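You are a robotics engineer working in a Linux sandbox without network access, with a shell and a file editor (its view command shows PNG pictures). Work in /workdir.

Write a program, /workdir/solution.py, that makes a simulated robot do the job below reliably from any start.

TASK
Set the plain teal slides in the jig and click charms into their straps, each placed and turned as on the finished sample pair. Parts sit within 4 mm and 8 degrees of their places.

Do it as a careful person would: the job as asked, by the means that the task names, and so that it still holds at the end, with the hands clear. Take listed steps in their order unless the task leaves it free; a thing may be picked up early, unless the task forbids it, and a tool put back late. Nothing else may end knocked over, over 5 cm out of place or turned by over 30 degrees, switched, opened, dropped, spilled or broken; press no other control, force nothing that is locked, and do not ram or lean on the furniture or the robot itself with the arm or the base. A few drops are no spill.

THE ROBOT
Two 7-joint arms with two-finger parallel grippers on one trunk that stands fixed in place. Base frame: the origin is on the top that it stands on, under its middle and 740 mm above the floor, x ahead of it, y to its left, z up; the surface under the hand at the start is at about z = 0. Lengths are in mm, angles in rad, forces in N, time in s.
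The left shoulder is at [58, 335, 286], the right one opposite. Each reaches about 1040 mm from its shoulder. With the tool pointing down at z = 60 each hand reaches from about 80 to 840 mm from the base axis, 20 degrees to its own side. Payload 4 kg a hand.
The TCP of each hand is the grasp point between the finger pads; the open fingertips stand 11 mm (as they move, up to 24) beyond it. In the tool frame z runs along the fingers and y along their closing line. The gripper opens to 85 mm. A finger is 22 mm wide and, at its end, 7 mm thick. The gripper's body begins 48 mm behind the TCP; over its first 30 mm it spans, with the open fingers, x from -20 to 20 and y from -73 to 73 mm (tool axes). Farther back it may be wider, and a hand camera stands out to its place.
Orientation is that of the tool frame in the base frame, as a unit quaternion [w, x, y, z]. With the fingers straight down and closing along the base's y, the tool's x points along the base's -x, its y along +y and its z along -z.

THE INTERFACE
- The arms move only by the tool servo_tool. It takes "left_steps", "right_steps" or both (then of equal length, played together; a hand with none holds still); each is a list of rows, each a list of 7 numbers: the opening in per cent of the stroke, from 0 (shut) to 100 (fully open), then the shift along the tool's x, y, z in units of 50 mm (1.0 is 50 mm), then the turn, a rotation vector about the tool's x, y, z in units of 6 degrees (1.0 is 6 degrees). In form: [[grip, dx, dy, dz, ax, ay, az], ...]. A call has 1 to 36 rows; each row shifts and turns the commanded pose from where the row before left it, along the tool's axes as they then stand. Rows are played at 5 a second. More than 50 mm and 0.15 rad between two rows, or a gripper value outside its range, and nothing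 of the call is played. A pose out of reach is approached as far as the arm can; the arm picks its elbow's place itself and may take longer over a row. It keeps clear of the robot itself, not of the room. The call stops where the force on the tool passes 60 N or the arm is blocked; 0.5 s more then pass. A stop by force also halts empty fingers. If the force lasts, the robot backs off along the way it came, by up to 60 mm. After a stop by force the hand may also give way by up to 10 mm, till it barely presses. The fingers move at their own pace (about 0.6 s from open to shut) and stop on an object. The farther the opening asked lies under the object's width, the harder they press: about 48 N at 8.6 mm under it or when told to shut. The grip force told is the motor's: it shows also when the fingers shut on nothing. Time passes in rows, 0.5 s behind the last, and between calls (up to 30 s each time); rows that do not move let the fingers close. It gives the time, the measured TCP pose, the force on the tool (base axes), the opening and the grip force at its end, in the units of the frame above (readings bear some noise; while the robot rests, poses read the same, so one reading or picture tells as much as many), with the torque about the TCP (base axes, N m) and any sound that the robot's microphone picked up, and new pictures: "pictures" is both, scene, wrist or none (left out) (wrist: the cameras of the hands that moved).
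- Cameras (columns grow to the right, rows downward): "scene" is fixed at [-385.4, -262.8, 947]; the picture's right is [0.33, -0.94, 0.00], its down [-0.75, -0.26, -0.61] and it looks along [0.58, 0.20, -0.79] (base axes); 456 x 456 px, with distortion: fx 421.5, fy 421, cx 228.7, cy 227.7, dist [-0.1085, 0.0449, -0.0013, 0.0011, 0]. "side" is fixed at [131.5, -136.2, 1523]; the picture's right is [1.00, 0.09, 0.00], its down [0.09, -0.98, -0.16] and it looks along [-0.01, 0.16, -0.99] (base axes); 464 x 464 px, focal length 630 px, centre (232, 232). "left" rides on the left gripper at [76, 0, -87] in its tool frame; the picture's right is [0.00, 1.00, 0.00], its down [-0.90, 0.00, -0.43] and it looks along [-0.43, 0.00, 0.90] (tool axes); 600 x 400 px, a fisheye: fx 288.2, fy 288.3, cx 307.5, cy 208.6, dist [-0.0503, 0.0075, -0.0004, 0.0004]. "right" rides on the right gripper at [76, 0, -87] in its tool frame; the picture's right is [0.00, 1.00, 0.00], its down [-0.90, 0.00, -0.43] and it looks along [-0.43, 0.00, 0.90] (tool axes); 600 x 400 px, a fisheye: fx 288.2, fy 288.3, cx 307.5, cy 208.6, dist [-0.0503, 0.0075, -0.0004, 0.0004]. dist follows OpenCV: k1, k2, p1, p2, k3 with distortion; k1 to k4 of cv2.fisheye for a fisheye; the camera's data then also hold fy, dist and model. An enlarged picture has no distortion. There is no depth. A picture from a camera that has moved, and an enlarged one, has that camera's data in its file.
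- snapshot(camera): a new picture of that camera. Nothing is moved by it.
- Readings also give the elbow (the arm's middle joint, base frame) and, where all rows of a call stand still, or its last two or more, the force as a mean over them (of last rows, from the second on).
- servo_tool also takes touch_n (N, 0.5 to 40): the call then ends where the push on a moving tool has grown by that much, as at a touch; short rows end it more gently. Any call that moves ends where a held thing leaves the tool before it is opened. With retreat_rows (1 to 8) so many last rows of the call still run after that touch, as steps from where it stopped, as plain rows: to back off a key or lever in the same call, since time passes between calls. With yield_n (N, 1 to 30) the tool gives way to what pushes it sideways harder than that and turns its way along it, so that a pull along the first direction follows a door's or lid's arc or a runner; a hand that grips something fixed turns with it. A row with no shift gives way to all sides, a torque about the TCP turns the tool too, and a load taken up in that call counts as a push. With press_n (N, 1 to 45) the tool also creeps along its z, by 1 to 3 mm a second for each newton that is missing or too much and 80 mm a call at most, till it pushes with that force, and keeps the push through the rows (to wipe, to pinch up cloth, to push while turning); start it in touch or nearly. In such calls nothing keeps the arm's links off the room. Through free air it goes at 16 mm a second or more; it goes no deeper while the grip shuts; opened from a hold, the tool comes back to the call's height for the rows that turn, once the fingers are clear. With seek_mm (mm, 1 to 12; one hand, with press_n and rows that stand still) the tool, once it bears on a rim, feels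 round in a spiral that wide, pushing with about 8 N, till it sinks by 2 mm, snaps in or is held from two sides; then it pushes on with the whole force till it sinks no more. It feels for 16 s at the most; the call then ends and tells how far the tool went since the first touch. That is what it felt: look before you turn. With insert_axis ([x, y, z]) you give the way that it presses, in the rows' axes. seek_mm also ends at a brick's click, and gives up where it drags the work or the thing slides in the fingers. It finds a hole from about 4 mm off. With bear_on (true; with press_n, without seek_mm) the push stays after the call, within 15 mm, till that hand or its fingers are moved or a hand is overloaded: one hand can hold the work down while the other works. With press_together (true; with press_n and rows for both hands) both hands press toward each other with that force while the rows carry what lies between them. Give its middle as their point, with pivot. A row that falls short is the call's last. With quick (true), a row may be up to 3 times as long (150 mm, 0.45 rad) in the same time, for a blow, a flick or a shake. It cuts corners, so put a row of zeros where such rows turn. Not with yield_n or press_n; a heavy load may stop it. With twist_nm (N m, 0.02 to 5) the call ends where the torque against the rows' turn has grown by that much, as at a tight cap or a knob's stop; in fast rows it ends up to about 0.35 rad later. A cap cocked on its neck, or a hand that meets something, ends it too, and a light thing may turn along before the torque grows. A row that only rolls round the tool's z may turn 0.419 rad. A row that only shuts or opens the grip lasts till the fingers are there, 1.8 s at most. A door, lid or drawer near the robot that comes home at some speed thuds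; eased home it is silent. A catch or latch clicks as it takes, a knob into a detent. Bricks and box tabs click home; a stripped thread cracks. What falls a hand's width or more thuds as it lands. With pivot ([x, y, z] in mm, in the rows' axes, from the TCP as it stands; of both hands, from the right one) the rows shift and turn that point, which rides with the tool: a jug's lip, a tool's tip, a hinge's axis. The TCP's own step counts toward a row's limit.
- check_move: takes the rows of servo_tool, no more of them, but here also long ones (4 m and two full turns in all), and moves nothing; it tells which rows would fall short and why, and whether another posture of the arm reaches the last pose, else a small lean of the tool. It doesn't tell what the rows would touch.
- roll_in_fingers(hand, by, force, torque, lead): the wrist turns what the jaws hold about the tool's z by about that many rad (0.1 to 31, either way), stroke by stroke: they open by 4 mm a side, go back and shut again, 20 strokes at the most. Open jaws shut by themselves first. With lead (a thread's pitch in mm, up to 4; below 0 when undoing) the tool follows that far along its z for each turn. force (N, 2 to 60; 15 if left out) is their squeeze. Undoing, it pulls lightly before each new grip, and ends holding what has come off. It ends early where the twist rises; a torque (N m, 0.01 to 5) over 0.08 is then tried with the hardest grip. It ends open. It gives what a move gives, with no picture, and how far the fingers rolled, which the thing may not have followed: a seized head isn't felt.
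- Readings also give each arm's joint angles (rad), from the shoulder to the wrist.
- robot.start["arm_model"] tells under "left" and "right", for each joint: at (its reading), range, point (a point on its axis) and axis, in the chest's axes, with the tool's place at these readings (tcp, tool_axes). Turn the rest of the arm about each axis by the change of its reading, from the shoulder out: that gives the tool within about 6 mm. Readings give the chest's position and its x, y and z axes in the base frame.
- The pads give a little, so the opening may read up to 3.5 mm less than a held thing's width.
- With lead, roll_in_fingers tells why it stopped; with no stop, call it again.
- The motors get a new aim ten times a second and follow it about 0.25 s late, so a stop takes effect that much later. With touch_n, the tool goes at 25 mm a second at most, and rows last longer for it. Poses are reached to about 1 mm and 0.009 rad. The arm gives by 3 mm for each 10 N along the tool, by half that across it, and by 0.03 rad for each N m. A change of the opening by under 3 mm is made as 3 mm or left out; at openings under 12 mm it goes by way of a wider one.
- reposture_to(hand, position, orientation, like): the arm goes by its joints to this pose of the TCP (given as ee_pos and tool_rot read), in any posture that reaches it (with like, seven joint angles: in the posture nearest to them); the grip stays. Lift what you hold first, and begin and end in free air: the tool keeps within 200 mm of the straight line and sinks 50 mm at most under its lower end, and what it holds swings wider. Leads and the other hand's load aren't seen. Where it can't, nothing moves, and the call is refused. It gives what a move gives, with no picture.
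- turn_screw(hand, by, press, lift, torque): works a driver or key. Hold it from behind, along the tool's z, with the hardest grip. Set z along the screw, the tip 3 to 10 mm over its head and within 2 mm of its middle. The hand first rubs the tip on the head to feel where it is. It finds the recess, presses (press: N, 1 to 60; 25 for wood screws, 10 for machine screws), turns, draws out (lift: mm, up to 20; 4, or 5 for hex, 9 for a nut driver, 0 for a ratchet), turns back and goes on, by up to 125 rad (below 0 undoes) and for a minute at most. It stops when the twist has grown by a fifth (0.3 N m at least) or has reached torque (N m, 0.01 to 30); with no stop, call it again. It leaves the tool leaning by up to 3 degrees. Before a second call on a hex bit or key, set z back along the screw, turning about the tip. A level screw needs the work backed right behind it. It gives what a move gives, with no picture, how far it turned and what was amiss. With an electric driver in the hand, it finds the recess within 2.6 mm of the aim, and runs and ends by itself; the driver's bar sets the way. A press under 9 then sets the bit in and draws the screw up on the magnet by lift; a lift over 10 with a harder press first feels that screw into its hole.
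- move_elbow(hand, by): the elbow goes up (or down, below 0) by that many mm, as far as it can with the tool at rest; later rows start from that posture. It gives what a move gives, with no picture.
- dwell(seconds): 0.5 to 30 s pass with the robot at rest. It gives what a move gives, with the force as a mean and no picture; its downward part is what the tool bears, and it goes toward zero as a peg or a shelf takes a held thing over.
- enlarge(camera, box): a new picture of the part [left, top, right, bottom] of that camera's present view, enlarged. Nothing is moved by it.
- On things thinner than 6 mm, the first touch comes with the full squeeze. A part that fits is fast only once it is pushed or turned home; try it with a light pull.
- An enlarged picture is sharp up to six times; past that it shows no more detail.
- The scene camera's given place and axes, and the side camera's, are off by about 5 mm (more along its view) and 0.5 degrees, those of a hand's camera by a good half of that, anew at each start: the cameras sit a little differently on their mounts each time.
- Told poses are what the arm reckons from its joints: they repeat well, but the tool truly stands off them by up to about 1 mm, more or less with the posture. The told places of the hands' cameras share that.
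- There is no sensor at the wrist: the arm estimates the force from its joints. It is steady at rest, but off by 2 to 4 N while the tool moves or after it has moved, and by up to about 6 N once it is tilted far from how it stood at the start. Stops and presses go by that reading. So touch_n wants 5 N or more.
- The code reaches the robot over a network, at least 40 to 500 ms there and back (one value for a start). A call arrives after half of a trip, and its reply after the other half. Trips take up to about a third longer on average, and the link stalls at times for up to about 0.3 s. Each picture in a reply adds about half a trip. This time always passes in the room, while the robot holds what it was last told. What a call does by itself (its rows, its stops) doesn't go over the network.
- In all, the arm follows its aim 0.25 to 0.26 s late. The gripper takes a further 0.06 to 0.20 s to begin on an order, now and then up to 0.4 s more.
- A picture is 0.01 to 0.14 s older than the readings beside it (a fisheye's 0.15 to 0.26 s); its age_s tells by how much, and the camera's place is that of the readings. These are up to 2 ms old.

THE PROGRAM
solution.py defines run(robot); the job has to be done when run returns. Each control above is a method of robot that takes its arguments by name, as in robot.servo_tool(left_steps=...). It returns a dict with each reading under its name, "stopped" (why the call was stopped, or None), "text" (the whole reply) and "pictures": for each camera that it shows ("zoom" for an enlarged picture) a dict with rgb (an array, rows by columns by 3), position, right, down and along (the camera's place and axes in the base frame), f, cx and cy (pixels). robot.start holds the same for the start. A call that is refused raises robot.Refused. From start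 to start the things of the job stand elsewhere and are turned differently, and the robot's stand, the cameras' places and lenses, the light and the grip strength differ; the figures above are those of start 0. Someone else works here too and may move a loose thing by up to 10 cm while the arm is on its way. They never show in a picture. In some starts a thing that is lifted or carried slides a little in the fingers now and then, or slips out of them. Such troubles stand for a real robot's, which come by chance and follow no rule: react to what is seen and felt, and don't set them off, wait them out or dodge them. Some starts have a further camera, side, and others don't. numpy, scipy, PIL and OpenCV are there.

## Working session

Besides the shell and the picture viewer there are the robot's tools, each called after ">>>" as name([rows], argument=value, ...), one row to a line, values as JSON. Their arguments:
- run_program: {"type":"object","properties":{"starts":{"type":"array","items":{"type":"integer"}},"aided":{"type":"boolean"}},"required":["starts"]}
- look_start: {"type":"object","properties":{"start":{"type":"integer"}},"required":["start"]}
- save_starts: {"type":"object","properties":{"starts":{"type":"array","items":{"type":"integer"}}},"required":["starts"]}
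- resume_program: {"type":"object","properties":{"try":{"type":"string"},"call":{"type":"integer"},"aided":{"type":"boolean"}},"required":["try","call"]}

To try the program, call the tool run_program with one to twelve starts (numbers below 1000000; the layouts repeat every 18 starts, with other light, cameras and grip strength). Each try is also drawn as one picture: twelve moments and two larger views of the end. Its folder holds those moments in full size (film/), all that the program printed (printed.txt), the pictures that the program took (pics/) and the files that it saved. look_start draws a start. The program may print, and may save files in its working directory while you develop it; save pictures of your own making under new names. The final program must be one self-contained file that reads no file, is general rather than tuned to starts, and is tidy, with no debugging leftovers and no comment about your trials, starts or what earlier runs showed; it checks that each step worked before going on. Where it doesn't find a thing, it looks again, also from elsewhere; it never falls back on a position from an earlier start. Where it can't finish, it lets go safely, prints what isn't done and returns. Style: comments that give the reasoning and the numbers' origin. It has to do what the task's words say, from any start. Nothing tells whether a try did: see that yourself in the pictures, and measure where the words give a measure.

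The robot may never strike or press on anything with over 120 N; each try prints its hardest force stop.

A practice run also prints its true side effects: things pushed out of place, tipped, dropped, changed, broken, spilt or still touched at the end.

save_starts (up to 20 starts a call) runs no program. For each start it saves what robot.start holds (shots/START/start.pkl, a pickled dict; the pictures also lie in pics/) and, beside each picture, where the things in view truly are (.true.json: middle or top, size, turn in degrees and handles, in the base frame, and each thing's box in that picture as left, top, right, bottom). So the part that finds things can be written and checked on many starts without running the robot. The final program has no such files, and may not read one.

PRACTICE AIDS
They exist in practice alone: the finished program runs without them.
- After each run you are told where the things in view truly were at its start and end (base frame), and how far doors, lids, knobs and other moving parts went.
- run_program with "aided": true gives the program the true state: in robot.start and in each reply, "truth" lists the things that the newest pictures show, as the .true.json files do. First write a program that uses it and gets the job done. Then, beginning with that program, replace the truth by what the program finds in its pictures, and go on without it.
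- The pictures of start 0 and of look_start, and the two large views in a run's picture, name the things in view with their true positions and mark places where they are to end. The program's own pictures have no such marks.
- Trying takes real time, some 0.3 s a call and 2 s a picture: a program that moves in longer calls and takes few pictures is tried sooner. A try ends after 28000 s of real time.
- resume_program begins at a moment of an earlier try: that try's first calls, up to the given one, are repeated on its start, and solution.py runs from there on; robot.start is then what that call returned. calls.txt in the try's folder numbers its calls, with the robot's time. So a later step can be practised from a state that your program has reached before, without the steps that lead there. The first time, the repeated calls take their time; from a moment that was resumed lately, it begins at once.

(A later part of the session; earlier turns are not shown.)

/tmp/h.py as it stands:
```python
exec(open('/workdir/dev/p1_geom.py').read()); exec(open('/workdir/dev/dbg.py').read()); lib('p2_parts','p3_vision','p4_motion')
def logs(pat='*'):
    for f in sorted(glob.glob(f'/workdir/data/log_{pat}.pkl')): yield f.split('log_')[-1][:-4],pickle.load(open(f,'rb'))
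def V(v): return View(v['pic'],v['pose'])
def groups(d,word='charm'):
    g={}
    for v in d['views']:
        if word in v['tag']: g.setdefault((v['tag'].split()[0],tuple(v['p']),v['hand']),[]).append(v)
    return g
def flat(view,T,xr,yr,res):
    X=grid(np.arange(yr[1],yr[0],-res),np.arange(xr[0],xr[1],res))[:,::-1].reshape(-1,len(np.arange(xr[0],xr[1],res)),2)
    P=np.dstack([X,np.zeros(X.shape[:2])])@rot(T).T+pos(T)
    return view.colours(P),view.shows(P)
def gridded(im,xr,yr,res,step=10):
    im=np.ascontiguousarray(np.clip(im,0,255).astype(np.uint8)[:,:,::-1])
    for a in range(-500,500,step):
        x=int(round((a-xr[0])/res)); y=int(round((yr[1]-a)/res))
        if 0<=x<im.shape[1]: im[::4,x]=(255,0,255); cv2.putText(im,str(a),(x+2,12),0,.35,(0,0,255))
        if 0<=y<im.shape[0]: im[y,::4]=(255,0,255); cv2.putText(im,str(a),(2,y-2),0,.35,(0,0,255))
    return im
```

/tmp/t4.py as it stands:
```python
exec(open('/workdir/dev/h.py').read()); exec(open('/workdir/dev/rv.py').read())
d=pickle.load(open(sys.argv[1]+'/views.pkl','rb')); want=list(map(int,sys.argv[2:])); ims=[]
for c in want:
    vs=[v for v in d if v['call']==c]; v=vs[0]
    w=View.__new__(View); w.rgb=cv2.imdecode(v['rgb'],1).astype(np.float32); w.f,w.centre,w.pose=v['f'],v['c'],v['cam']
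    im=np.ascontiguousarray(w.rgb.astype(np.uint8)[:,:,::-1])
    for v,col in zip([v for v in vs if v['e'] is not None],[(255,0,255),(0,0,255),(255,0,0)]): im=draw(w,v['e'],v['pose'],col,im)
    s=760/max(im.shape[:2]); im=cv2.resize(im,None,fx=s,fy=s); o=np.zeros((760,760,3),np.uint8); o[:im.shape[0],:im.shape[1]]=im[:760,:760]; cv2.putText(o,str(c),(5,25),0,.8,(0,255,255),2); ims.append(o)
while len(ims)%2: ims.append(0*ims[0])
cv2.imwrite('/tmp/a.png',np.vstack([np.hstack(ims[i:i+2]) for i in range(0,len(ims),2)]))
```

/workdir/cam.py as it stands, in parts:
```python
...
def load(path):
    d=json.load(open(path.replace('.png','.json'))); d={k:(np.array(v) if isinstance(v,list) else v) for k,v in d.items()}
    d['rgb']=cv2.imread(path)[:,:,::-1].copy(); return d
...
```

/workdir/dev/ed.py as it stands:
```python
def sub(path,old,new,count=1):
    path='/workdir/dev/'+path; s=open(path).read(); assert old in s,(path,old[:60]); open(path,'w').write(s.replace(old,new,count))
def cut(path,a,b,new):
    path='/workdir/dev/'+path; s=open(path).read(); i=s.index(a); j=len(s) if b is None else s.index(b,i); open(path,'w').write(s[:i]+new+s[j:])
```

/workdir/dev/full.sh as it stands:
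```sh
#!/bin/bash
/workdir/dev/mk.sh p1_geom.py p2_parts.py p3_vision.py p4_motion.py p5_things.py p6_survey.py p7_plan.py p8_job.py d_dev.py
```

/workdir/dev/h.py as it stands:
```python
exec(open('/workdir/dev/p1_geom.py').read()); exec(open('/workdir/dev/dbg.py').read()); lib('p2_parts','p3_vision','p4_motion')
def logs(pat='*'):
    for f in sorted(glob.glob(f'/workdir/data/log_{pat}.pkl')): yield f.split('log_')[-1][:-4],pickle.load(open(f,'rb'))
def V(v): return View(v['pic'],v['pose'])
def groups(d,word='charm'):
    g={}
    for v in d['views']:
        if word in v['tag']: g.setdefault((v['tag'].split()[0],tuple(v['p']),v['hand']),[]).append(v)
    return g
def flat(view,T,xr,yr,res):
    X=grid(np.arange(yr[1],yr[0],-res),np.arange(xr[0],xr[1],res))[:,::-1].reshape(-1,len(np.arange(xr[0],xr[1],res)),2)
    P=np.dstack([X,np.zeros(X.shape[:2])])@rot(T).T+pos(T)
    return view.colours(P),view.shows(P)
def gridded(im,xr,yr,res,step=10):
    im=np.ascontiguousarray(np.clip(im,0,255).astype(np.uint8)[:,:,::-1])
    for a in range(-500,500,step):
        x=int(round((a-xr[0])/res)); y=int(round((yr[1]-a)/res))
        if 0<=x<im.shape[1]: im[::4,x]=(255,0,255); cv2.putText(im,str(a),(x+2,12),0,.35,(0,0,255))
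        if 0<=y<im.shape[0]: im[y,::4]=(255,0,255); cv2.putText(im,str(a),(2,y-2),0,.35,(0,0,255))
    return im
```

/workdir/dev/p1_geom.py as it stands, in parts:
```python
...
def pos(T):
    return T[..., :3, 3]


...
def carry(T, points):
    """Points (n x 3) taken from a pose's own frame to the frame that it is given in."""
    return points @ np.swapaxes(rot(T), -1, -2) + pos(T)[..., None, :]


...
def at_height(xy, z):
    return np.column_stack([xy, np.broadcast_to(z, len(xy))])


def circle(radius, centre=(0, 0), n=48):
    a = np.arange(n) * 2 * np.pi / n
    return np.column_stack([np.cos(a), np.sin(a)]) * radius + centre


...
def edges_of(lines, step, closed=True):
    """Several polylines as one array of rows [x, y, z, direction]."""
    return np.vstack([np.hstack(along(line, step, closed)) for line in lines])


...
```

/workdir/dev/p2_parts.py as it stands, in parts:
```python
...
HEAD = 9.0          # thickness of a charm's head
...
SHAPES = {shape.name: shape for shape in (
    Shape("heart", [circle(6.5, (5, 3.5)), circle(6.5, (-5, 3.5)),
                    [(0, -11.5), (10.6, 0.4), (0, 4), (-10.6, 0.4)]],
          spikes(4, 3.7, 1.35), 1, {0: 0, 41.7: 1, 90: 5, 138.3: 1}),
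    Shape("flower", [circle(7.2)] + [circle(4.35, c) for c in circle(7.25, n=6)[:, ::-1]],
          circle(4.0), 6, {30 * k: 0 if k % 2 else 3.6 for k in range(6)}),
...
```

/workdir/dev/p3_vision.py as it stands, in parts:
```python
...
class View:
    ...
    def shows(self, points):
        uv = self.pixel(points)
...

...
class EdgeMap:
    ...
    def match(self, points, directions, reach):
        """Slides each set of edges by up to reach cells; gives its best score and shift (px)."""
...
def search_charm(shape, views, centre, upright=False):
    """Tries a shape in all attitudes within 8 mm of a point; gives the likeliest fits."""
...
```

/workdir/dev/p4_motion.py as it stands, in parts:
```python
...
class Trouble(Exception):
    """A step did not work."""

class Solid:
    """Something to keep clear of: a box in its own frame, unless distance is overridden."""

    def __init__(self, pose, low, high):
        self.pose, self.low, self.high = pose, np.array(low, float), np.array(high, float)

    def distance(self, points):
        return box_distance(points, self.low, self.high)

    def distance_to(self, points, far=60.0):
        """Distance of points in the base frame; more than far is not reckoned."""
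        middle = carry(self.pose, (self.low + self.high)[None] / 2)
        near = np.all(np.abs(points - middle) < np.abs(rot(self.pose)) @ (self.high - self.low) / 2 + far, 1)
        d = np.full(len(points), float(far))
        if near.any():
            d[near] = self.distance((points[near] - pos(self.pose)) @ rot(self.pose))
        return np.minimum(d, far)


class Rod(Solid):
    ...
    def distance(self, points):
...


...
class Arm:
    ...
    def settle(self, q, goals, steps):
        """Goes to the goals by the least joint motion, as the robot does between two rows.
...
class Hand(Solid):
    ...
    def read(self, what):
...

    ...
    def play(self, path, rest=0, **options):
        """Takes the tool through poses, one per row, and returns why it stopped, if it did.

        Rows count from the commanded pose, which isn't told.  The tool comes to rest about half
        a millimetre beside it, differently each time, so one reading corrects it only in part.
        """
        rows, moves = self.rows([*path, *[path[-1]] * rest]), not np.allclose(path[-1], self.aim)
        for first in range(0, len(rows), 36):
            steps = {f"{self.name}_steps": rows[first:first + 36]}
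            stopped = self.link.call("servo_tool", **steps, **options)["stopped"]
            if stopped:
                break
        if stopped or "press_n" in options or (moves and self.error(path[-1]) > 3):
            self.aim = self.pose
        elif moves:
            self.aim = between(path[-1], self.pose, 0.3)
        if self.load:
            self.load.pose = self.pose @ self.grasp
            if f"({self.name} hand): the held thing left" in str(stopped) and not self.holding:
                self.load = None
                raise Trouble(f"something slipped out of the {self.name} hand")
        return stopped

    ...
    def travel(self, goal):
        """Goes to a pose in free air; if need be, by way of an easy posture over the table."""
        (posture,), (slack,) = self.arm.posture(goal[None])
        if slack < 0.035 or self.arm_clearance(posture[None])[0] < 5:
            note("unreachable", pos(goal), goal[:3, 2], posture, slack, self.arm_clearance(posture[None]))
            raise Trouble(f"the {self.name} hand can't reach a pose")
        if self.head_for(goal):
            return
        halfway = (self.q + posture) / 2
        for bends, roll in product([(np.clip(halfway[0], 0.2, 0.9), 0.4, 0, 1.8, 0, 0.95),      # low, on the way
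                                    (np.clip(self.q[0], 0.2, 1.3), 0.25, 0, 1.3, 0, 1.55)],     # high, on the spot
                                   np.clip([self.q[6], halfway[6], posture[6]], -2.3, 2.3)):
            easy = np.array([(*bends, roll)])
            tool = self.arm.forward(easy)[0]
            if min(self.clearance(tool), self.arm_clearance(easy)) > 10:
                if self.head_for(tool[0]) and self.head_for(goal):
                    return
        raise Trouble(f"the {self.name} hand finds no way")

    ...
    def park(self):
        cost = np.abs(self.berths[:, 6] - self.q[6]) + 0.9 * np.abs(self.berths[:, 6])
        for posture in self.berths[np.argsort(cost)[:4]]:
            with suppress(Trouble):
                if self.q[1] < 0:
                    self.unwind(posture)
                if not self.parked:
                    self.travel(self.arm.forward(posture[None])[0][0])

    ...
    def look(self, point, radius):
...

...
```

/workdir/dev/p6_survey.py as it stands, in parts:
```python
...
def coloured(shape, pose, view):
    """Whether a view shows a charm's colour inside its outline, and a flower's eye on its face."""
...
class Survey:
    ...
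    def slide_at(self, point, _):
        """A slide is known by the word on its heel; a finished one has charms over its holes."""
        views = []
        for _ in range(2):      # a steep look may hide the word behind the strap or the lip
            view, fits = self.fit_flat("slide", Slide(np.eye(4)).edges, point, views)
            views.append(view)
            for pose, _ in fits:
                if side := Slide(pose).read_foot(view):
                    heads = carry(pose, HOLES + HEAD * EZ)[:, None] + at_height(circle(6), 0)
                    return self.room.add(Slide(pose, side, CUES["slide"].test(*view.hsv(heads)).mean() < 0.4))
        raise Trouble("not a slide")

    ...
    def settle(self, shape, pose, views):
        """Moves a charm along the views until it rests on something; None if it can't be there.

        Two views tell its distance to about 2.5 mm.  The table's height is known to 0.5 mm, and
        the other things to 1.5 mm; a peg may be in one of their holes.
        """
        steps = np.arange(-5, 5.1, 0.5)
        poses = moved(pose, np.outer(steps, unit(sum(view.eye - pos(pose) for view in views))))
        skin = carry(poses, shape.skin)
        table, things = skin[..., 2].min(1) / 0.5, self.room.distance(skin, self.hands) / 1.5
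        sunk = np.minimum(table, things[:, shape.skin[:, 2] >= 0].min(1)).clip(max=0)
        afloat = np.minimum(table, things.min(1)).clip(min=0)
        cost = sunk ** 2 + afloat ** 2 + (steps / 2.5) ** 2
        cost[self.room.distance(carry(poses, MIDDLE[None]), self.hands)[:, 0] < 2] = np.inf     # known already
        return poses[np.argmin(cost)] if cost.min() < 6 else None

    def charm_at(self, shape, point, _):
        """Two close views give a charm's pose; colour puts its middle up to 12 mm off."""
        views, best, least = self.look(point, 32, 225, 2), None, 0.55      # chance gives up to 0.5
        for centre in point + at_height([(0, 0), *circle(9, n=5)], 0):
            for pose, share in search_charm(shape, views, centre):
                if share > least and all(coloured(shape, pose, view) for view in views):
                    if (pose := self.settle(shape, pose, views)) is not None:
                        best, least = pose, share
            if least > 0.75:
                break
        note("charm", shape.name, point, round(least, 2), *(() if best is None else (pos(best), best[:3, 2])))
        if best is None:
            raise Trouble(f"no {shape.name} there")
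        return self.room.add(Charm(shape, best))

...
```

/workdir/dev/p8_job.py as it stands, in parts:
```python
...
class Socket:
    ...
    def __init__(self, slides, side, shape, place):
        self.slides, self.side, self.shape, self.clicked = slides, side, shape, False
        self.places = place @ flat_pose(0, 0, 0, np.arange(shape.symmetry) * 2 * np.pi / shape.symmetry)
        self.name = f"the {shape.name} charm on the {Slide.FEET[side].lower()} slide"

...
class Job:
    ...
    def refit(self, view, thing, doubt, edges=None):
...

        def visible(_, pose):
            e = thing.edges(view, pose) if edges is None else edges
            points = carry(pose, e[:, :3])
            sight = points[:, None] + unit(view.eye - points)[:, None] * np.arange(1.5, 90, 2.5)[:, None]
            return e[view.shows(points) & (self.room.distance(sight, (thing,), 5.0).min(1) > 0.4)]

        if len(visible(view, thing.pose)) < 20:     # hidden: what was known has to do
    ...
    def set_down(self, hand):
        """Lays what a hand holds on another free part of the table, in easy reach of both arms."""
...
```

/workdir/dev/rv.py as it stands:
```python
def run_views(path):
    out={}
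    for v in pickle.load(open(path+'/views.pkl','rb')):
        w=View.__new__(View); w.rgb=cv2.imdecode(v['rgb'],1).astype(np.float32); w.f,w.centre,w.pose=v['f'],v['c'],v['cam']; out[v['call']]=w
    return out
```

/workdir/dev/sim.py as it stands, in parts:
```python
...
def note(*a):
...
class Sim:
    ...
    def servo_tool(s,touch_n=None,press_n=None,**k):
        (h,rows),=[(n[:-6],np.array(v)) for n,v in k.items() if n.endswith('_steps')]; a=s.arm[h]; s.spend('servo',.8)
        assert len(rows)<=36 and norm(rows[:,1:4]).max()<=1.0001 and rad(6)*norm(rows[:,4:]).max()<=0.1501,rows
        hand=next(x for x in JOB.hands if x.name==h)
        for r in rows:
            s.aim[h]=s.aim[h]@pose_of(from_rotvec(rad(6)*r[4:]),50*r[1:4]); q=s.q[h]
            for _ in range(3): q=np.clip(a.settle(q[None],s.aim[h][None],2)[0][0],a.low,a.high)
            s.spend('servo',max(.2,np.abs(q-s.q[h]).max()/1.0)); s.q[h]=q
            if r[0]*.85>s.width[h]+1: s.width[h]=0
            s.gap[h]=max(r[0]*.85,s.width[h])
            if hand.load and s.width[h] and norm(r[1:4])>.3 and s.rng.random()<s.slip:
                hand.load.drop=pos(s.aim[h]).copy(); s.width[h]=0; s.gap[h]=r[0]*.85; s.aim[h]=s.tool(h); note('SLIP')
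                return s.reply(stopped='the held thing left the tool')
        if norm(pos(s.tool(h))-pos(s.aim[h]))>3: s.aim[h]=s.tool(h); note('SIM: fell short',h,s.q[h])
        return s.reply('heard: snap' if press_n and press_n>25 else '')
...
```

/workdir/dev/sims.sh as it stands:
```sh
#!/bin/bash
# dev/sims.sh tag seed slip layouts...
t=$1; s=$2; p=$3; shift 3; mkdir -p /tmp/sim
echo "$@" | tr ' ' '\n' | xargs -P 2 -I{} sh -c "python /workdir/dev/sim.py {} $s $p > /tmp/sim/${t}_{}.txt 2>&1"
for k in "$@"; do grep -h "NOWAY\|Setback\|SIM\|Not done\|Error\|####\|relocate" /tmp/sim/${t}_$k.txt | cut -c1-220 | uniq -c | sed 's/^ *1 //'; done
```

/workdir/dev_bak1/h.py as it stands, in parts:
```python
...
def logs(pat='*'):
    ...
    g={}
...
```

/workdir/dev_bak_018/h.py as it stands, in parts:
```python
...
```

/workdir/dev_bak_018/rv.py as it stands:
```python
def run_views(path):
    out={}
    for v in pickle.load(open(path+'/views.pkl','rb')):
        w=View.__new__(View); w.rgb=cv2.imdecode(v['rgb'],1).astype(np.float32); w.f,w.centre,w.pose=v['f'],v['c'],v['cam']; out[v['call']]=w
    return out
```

```bash
cd /workdir && sed -n '220,229p' runs/029_start1/calls.txt | cut -c1-400; python - <<'EOF'
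import pickle
for r in('029_start1','029_start6'):
    print([v['call'] for v in pickle.load(open(f'/workdir/runs/{r}/views.pkl','rb'))][:70])
EOF
python /tmp/t4.py runs/029_start6 110 113 409 428; cp /tmp/a.png /tmp/b.png;  python /tmp/t4.py runs/029_start1 224 248
```

```text
220 392.8 s servo_tool
221 394.5 s servo_tool
222 394.9 s check_move
223 401.4 s servo_tool
224 401.6 s enlarge
225 403.1 s servo_tool
226 405.2 s servo_tool
227 406.9 s servo_tool
228 408.4 s servo_tool
229 410.4 s servo_tool
[11, 14, 17, 20, 23, 26, 29, 32, 35, 38, 41, 44, 47, 50, 53, 56, 59, 64, 67, 72, 76, 79, 82, 85, 88, 91, 94, 97, 100, 103, 106, 109, 112, 118, 118, 126, 126, 133, 133, 133, 137, 137, 144, 144, 151, 151, 151, 161, 161, 173, 176, 179, 184, 184, 195, 195, 205, 205, 206, 206, 211, 211, 224, 224, 232, 235, 241, 248, 248]
[13, 16, 21, 24, 27, 30, 33, 38, 41, 44, 47, 50, 53, 56, 59, 62, 65, 70, 73, 76, 79, 84, 87, 90, 93, 96, 99, 102, 105, 110, 113, 118, 121, 125, 125, 132, 132, 139, 139, 139, 143, 143, 151, 151, 158, 158, 158, 164, 164, 177, 180, 183, 186, 189, 195, 195, 207, 207, 225, 225, 226, 226, 231, 231, 243, 243, 259, 262, 265, 271]
```

View /tmp/a.png

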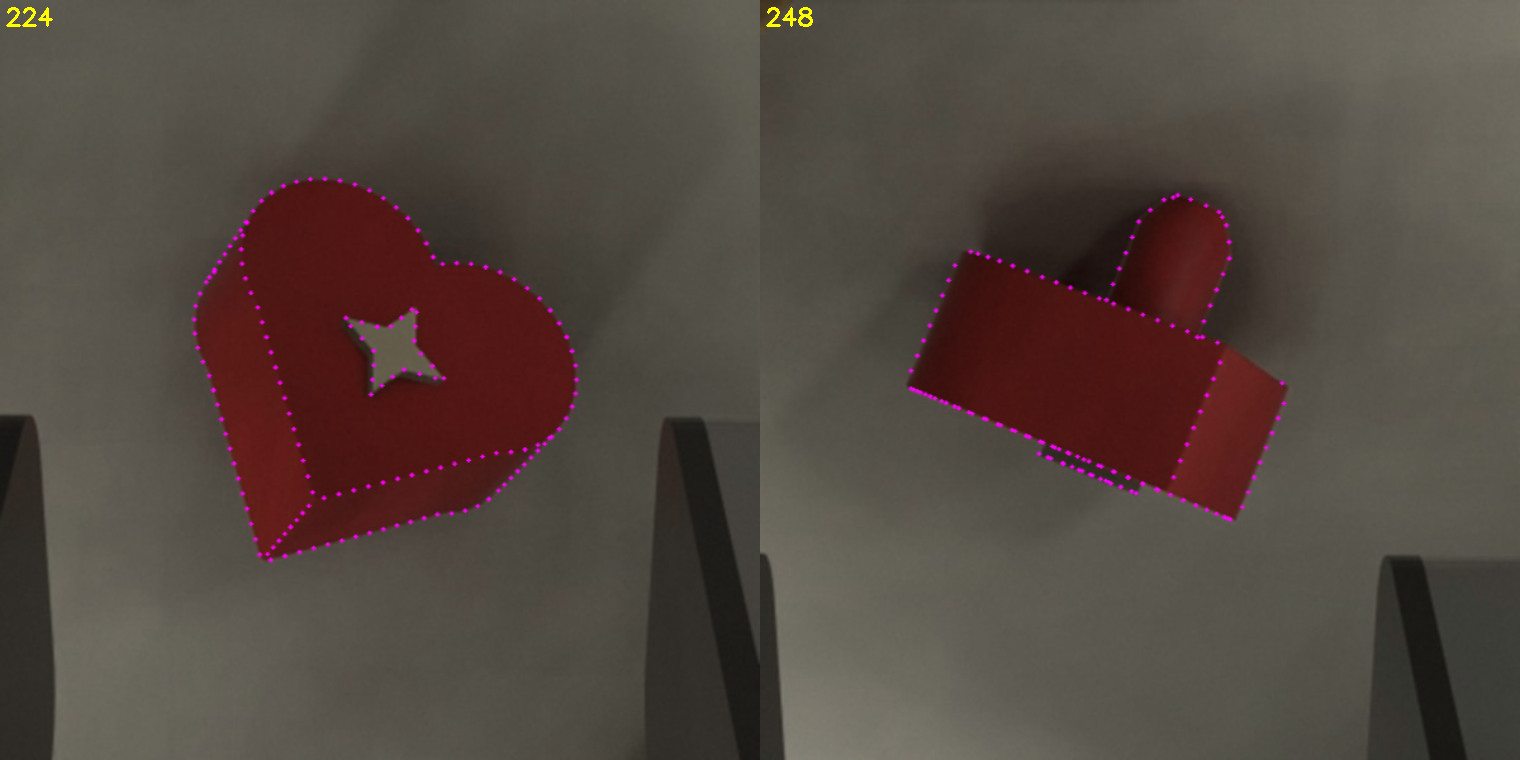

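View /tmp/b.png

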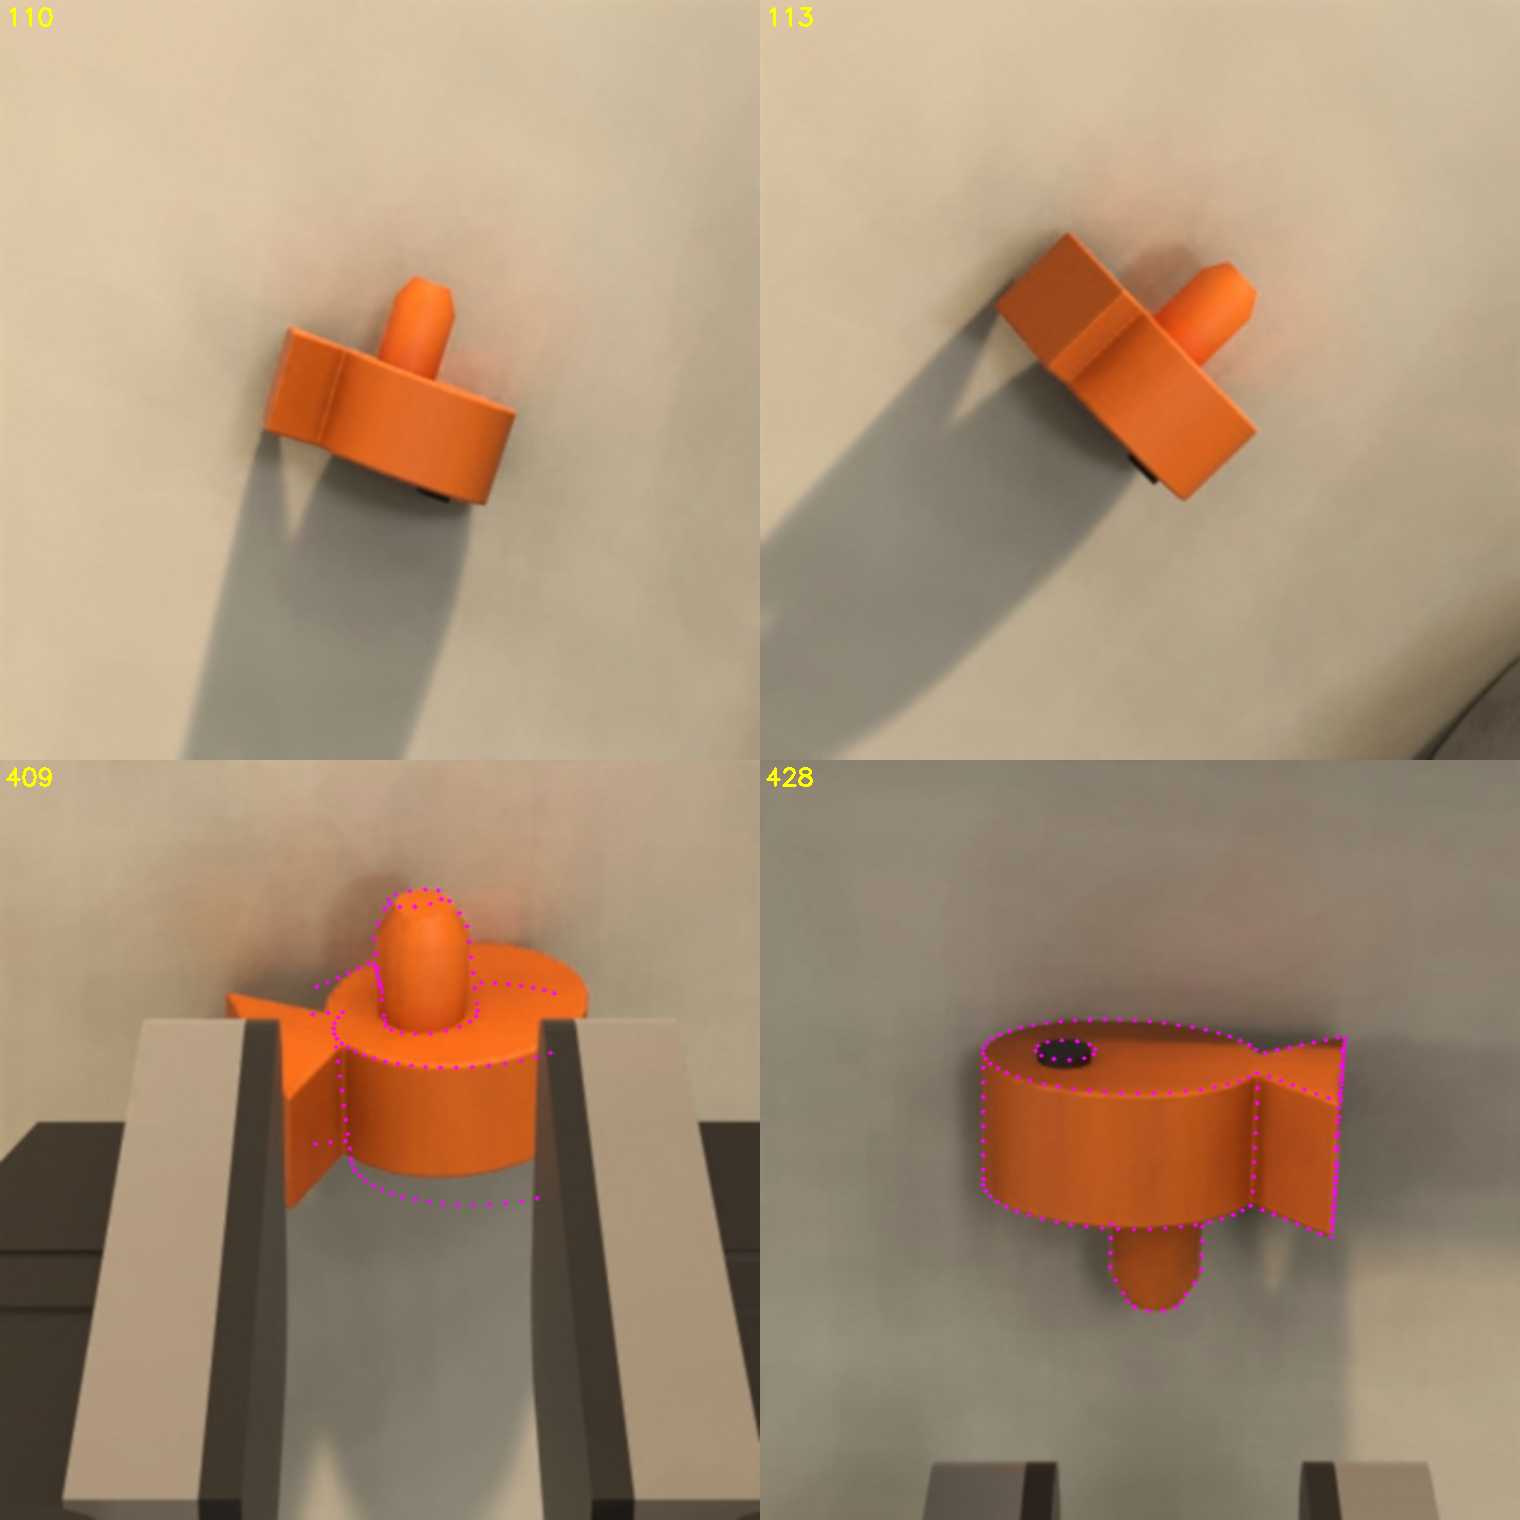

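```bash
cd /workdir && cat > /tmp/t7.py <<'EOF'
exec(open('/workdir/dev/h.py').read()); exec(open('/workdir/dev/rv.py').read())
np.set_printoptions(precision=2,suppress=True,linewidth=200)
vs=run_views('/workdir/runs/029_start6'); views=[vs[110],vs[113]]; sh=SHAPES['fish']
for c in np.array([26,-102,10.])+at_height([(0,0),*circle(9,n=5)],0)[:3]:
    for p,s in search_charm(sh,views,c): print(round(s,2),pos(p),p[:3,2],p[:3,0],carry(p,sh.skin)[:,2].min().round(1))
    print()
EOF
python /tmp/t7.py
```

```text
0.86 [  23.43 -105.01    8.24] [0.98 0.19 0.04] [-0.16  0.61  0.78] -4.3
0.75 [  32.35 -102.43    4.65] [-0.98 -0.19 -0.05] [-0.18  0.81  0.56] -7.4
0.8 [  32.35 -103.27    8.24] [-0.98 -0.19 -0.05] [-0.18  0.98 -0.11] 0.4
0.68 [  33.1  -106.12    5.54] [-0.98 -0.19 -0.06] [ 0.12 -0.33 -0.94] -6.0
0.86 [  23.35 -105.      8.04] [0.98 0.2  0.03] [-0.13  0.5   0.86] -4.7
0.69 [  32.67 -101.93   -5.29] [-0.98 -0.19 -0.04] [ 0.02  0.07 -1.  ] -17.0
0.75 [  32.4  -102.68    5.68] [-0.98 -0.19 -0.06] [-0.2   0.95  0.25] -3.7
0.69 [  32.65 -104.82    8.76] [-0.98 -0.2  -0.06] [ 0.2  -0.83 -0.53] -0.7

0.86 [  23.43 -105.01    8.24] [0.98 0.19 0.04] [-0.16  0.61  0.78] -4.3
0.83 [  23.44 -105.02    8.07] [0.98 0.19 0.04] [-0.12  0.44  0.89] -4.6
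0.69 [  32.28 -102.79    7.1 ] [-0.98 -0.18 -0.04] [-0.15  0.62  0.77] -6.1
0.8 [  32.35 -103.27    8.24] [-0.98 -0.19 -0.05] [-0.18  0.98 -0.11] 0.4
0.98 [  23.46 -105.04    8.06] [0.98 0.19 0.04] [-0.18  0.98 -0.12] 0.6
0.66 [  23.  -101.     1.7] [0.98 0.19 0.04] [ 0.    0.22 -0.97] -9.6
0.65 [  31.77 -100.89    9.9 ] [-0.98 -0.19 -0.04] [ 0.04 -0.42  0.91] -3.2
0.72 [  32.51 -102.76    3.56] [-0.98 -0.19 -0.06] [-0.19  0.88  0.43] -7.5

0.64 [  31.73 -100.52    9.3 ] [-0.98 -0.19 -0.04] [ 0.04 -0.43  0.9 ] -3.8
0.71 [ 31.54 -98.74   6.67] [-0.98 -0.18 -0.04] [-0.04  0.44 -0.89] -4.5
0.69 [  23.13 -101.71    2.22] [0.98 0.19 0.05] [-0.11  0.3   0.95] -10.3
0.86 [  23.32 -104.93    8.08] [0.98 0.21 0.02] [-0.16  0.64  0.75] -4.3
0.56 [  31.88 -101.37    9.71] [-0.98 -0.18 -0.04] [-0.07  0.16  0.99] -3.0
0.69 [  32.16 -101.98    6.14] [-0.98 -0.19 -0.04] [-0.16  0.7   0.69] -6.6
0.69 [  32.02 -102.06   10.44] [-0.98 -0.19 -0.05] [-0.11  0.76 -0.64] 0.5
0.81 [  32.35 -103.27    8.25] [-0.98 -0.19 -0.05] [-0.18  0.98 -0.11] 0.4
```

```bash
cd /workdir && cat > /tmp/e3.py <<'EOF'
exec(open('/workdir/dev/ed.py').read())
sub('p4_motion.py','''class Solid:
''','''class NoWay(Trouble):
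    """An arm can't get to a pose; nothing has gone wrong so far."""


class Solid:
''')
sub('p4_motion.py','''            raise Trouble(f"the {self.name} hand can't reach a pose")''','''            raise NoWay(f"the {self.name} hand can't reach a pose")''')
sub('p4_motion.py','''        raise Trouble(f"the {self.name} hand finds no way")''','''        raise NoWay(f"the {self.name} hand finds no way")''')
sub('p4_motion.py','''            if f"({self.name} hand): the held thing left" in str(stopped) and not self.holding:
''','''            if self.gap < 2 or ("the held thing left" in str(stopped) and not self.holding):
''')
sub('p8_job.py','''                with suppress(Trouble):
                    hand.travel(tools[good]''','''                with suppress(NoWay):
                    hand.travel(tools[good]''')
sub('p8_job.py','''            with suppress(Trouble):
                if hand.load and hand.holding:
                    self.set_down(hand)
''','''            for _ in range(2):
                with suppress(Trouble):
                    if hand.load and hand.holding:
                        self.set_down(hand)
''')
# faces
sub('p8_job.py','''        self.name = f"the {shape.name} charm on''','''        self.face = edges_of([carry(place, at_height(shape.outline, HEAD))], 1.0)
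        self.name = f"the {shape.name} charm on''')
sub('p8_job.py','''
        def visible(_, pose):
''','''        faces = [socket.face for socket in self.sockets
                 if socket.clicked and self.slides.get(socket.side) is thing and edges is None]

        def visible(_, pose):
''')
sub('p8_job.py','''            return e[view.shows(points) & (self.room.distance(sight, (thing,), 5.0).min(1) > 0.4)]
''','''            clear = self.room.distance(sight, (thing,), 5.0).min(1) > 0.4
            return np.vstack([e[view.shows(points) & clear], *faces])
''')
# settle cost
cut('p6_survey.py','''        """Moves a charm along the views until''','''        Two views tell''','''        """Moves a charm along the views until it rests on something; also gives how unlikely that is.

''')
sub('p6_survey.py','''        return poses[np.argmin(cost)] if cost.min() < 6 else None
''','''        return poses[np.argmin(cost)], cost.min()
''')
cut('p6_survey.py','''        views, best, least = self.look(point, 32, 225, 2)''','''        if best is None:
            raise Trouble(f"no {shape.name} there")''','''        views, best, score = self.look(point, 32, 225, 2), None, 0.0
        for centre in point + at_height([(0, 0), *circle(9, n=5)], 0):
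            for pose, share in search_charm(shape, views, centre):
                if share > max(0.55, score) and all(coloured(shape, pose, view) for view in views):
                    pose, cost = self.settle(shape, pose, views)
                    if cost < 6 and share - 0.03 * cost > score:
                        best, score = pose, share - 0.03 * cost
            if score > 0.9:     # seen edge-on, even a wrong turn may fit nearly this well
                break
        note("charm", shape.name, point, round(score, 2), *(() if best is None else (pos(best), best[:3, 2])))
''')
sub('p6_survey.py','''        """Two close views give a charm's pose; colour puts its middle up to 12 mm off."""''','''        """Two close views give a charm's pose.

        Colour puts its middle up to 12 mm off.  By chance, up to half of the edges find a match.
        """''')
sub('sim.py',"stopped='the held thing left the tool'","stopped=f'stopped in row 3 ({h} hand): the held thing left the tool'")
EOF
python /tmp/e3.py; dev/full.sh; grep -n "the held thing" runs/0[12][5-9]_*/printed.txt | cut -c1-200 | head; (dev/sims.sh s 1 0.01 0 1 2 3 4 5 6 7 8 9 10 11 12 13 14 15 16 17 > /tmp/sim_s.txt 2>&1 &)
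```

```text
runs/018_start1/printed.txt:109: 278   579   > servo_tool stopped in row 16 (right hand): the held thing left the tool; the commanded pose is now the measured one []
runs/018_start1/printed.txt:110:Setback: the right hand did not get there (stopped in row 16 (right hand): the held thing left the tool; the commanded pose is now the measured one).
runs/018_start1/printed.txt:117: 301   644   > servo_tool stopped in row 13 (left hand): the held thing left the tool; the commanded pose is now the measured one ['heard: thud']
runs/018_start1/printed.txt:118:Setback: the left hand did not get there (stopped in row 13 (left hand): the held thing left the tool; the commanded pose is now the measured one).
runs/018_start2/printed.txt:70: 215   464   > servo_tool stopped in row 4 (left hand): the held thing left the tool; the commanded pose is now the measured one []
runs/018_start2/printed.txt:71:Setback: the left hand fell short (stopped in row 4 (left hand): the held thing left the tool; the commanded pose is now the measured one).
runs/018_start2/printed.txt:87: 262   541   > servo_tool stopped in row 2 (right hand): the held thing left the tool; the commanded pose is now the measured one []
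runs/018_start2/printed.txt:88:Setback: the right hand did not get there (stopped in row 2 (right hand): the held thing left the tool; the commanded pose is now the measured one).
runs/019_start0/printed.txt:151: 376   695   > servo_tool stopped in row 19 (left hand): the held thing left the tool; the commanded pose is now the measured one []
runs/019_start0/printed.txt:165: 425   789   > servo_tool stopped in row 7 (right hand): the held thing left the tool; the commanded pose is now the measured one []
```

```bash
cd /workdir; cat /tmp/sim_s.txt; ls dev; wc -l dev/p*.py dev/d_dev.py; ps aux | grep sim | head
```

```text
calls.py
cues.py
d_dev.py
d_log.py
d_seat.py
d_truth.py
dbg.py
ed.py
fake.py
full.sh
h.py
he_left.pkl
he_right.pkl
mk.sh
p1_geom.py
p2_parts.py
p3_vision.py
p4_motion.py
p5_things.py
p6_survey.py
p7_plan.py
p8_job.py
rv.py
sim.py
sims.sh
tab.py
v.py
w.py
wide.py
x1.py
x10.py
x11.py
x12.py
x2.py
x3.py
x4.py
x5.py
x6.py
x7.py
x8.py
x9.py
x_base.py
x_kin.py
   127 dev/p1_geom.py
   199 dev/p2_parts.py
   211 dev/p3_vision.py
   546 dev/p4_motion.py
   125 dev/p5_things.py
   295 dev/p6_survey.py
   202 dev/p7_plan.py
   460 dev/p8_job.py
    56 dev/d_dev.py
  2221 total
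agent     8780  0.0  0.1   5260  4128 ?        S    21:58   0:00 /bin/bash dev/sims.sh s 1 0.01 0 1 2 3 4 5 6 7 8 9 10 11 12 13 14 15 16 17
agent     8788  0.0  0.0   3660  2396 ?        S    21:58   0:00 xargs -P 2 -I{} sh -c python /workdir/dev/sim.py {} 1 0.01 > /tmp/sim/s_{}.txt 2>&1
agent     8792  0.0  0.1   5260  4188 ?        S    21:58   0:00 sh -c python /workdir/dev/sim.py 0 1 0.01 > /tmp/sim/s_0.txt 2>&1
agent     8793  0.0  0.1   5260  4204 ?        S    21:58   0:00 sh -c python /workdir/dev/sim.py 1 1 0.01 > /tmp/sim/s_1.txt 2>&1
agent     8810  0.0  0.0   4320  2668 ?        S    21:59   0:00 grep sim
```

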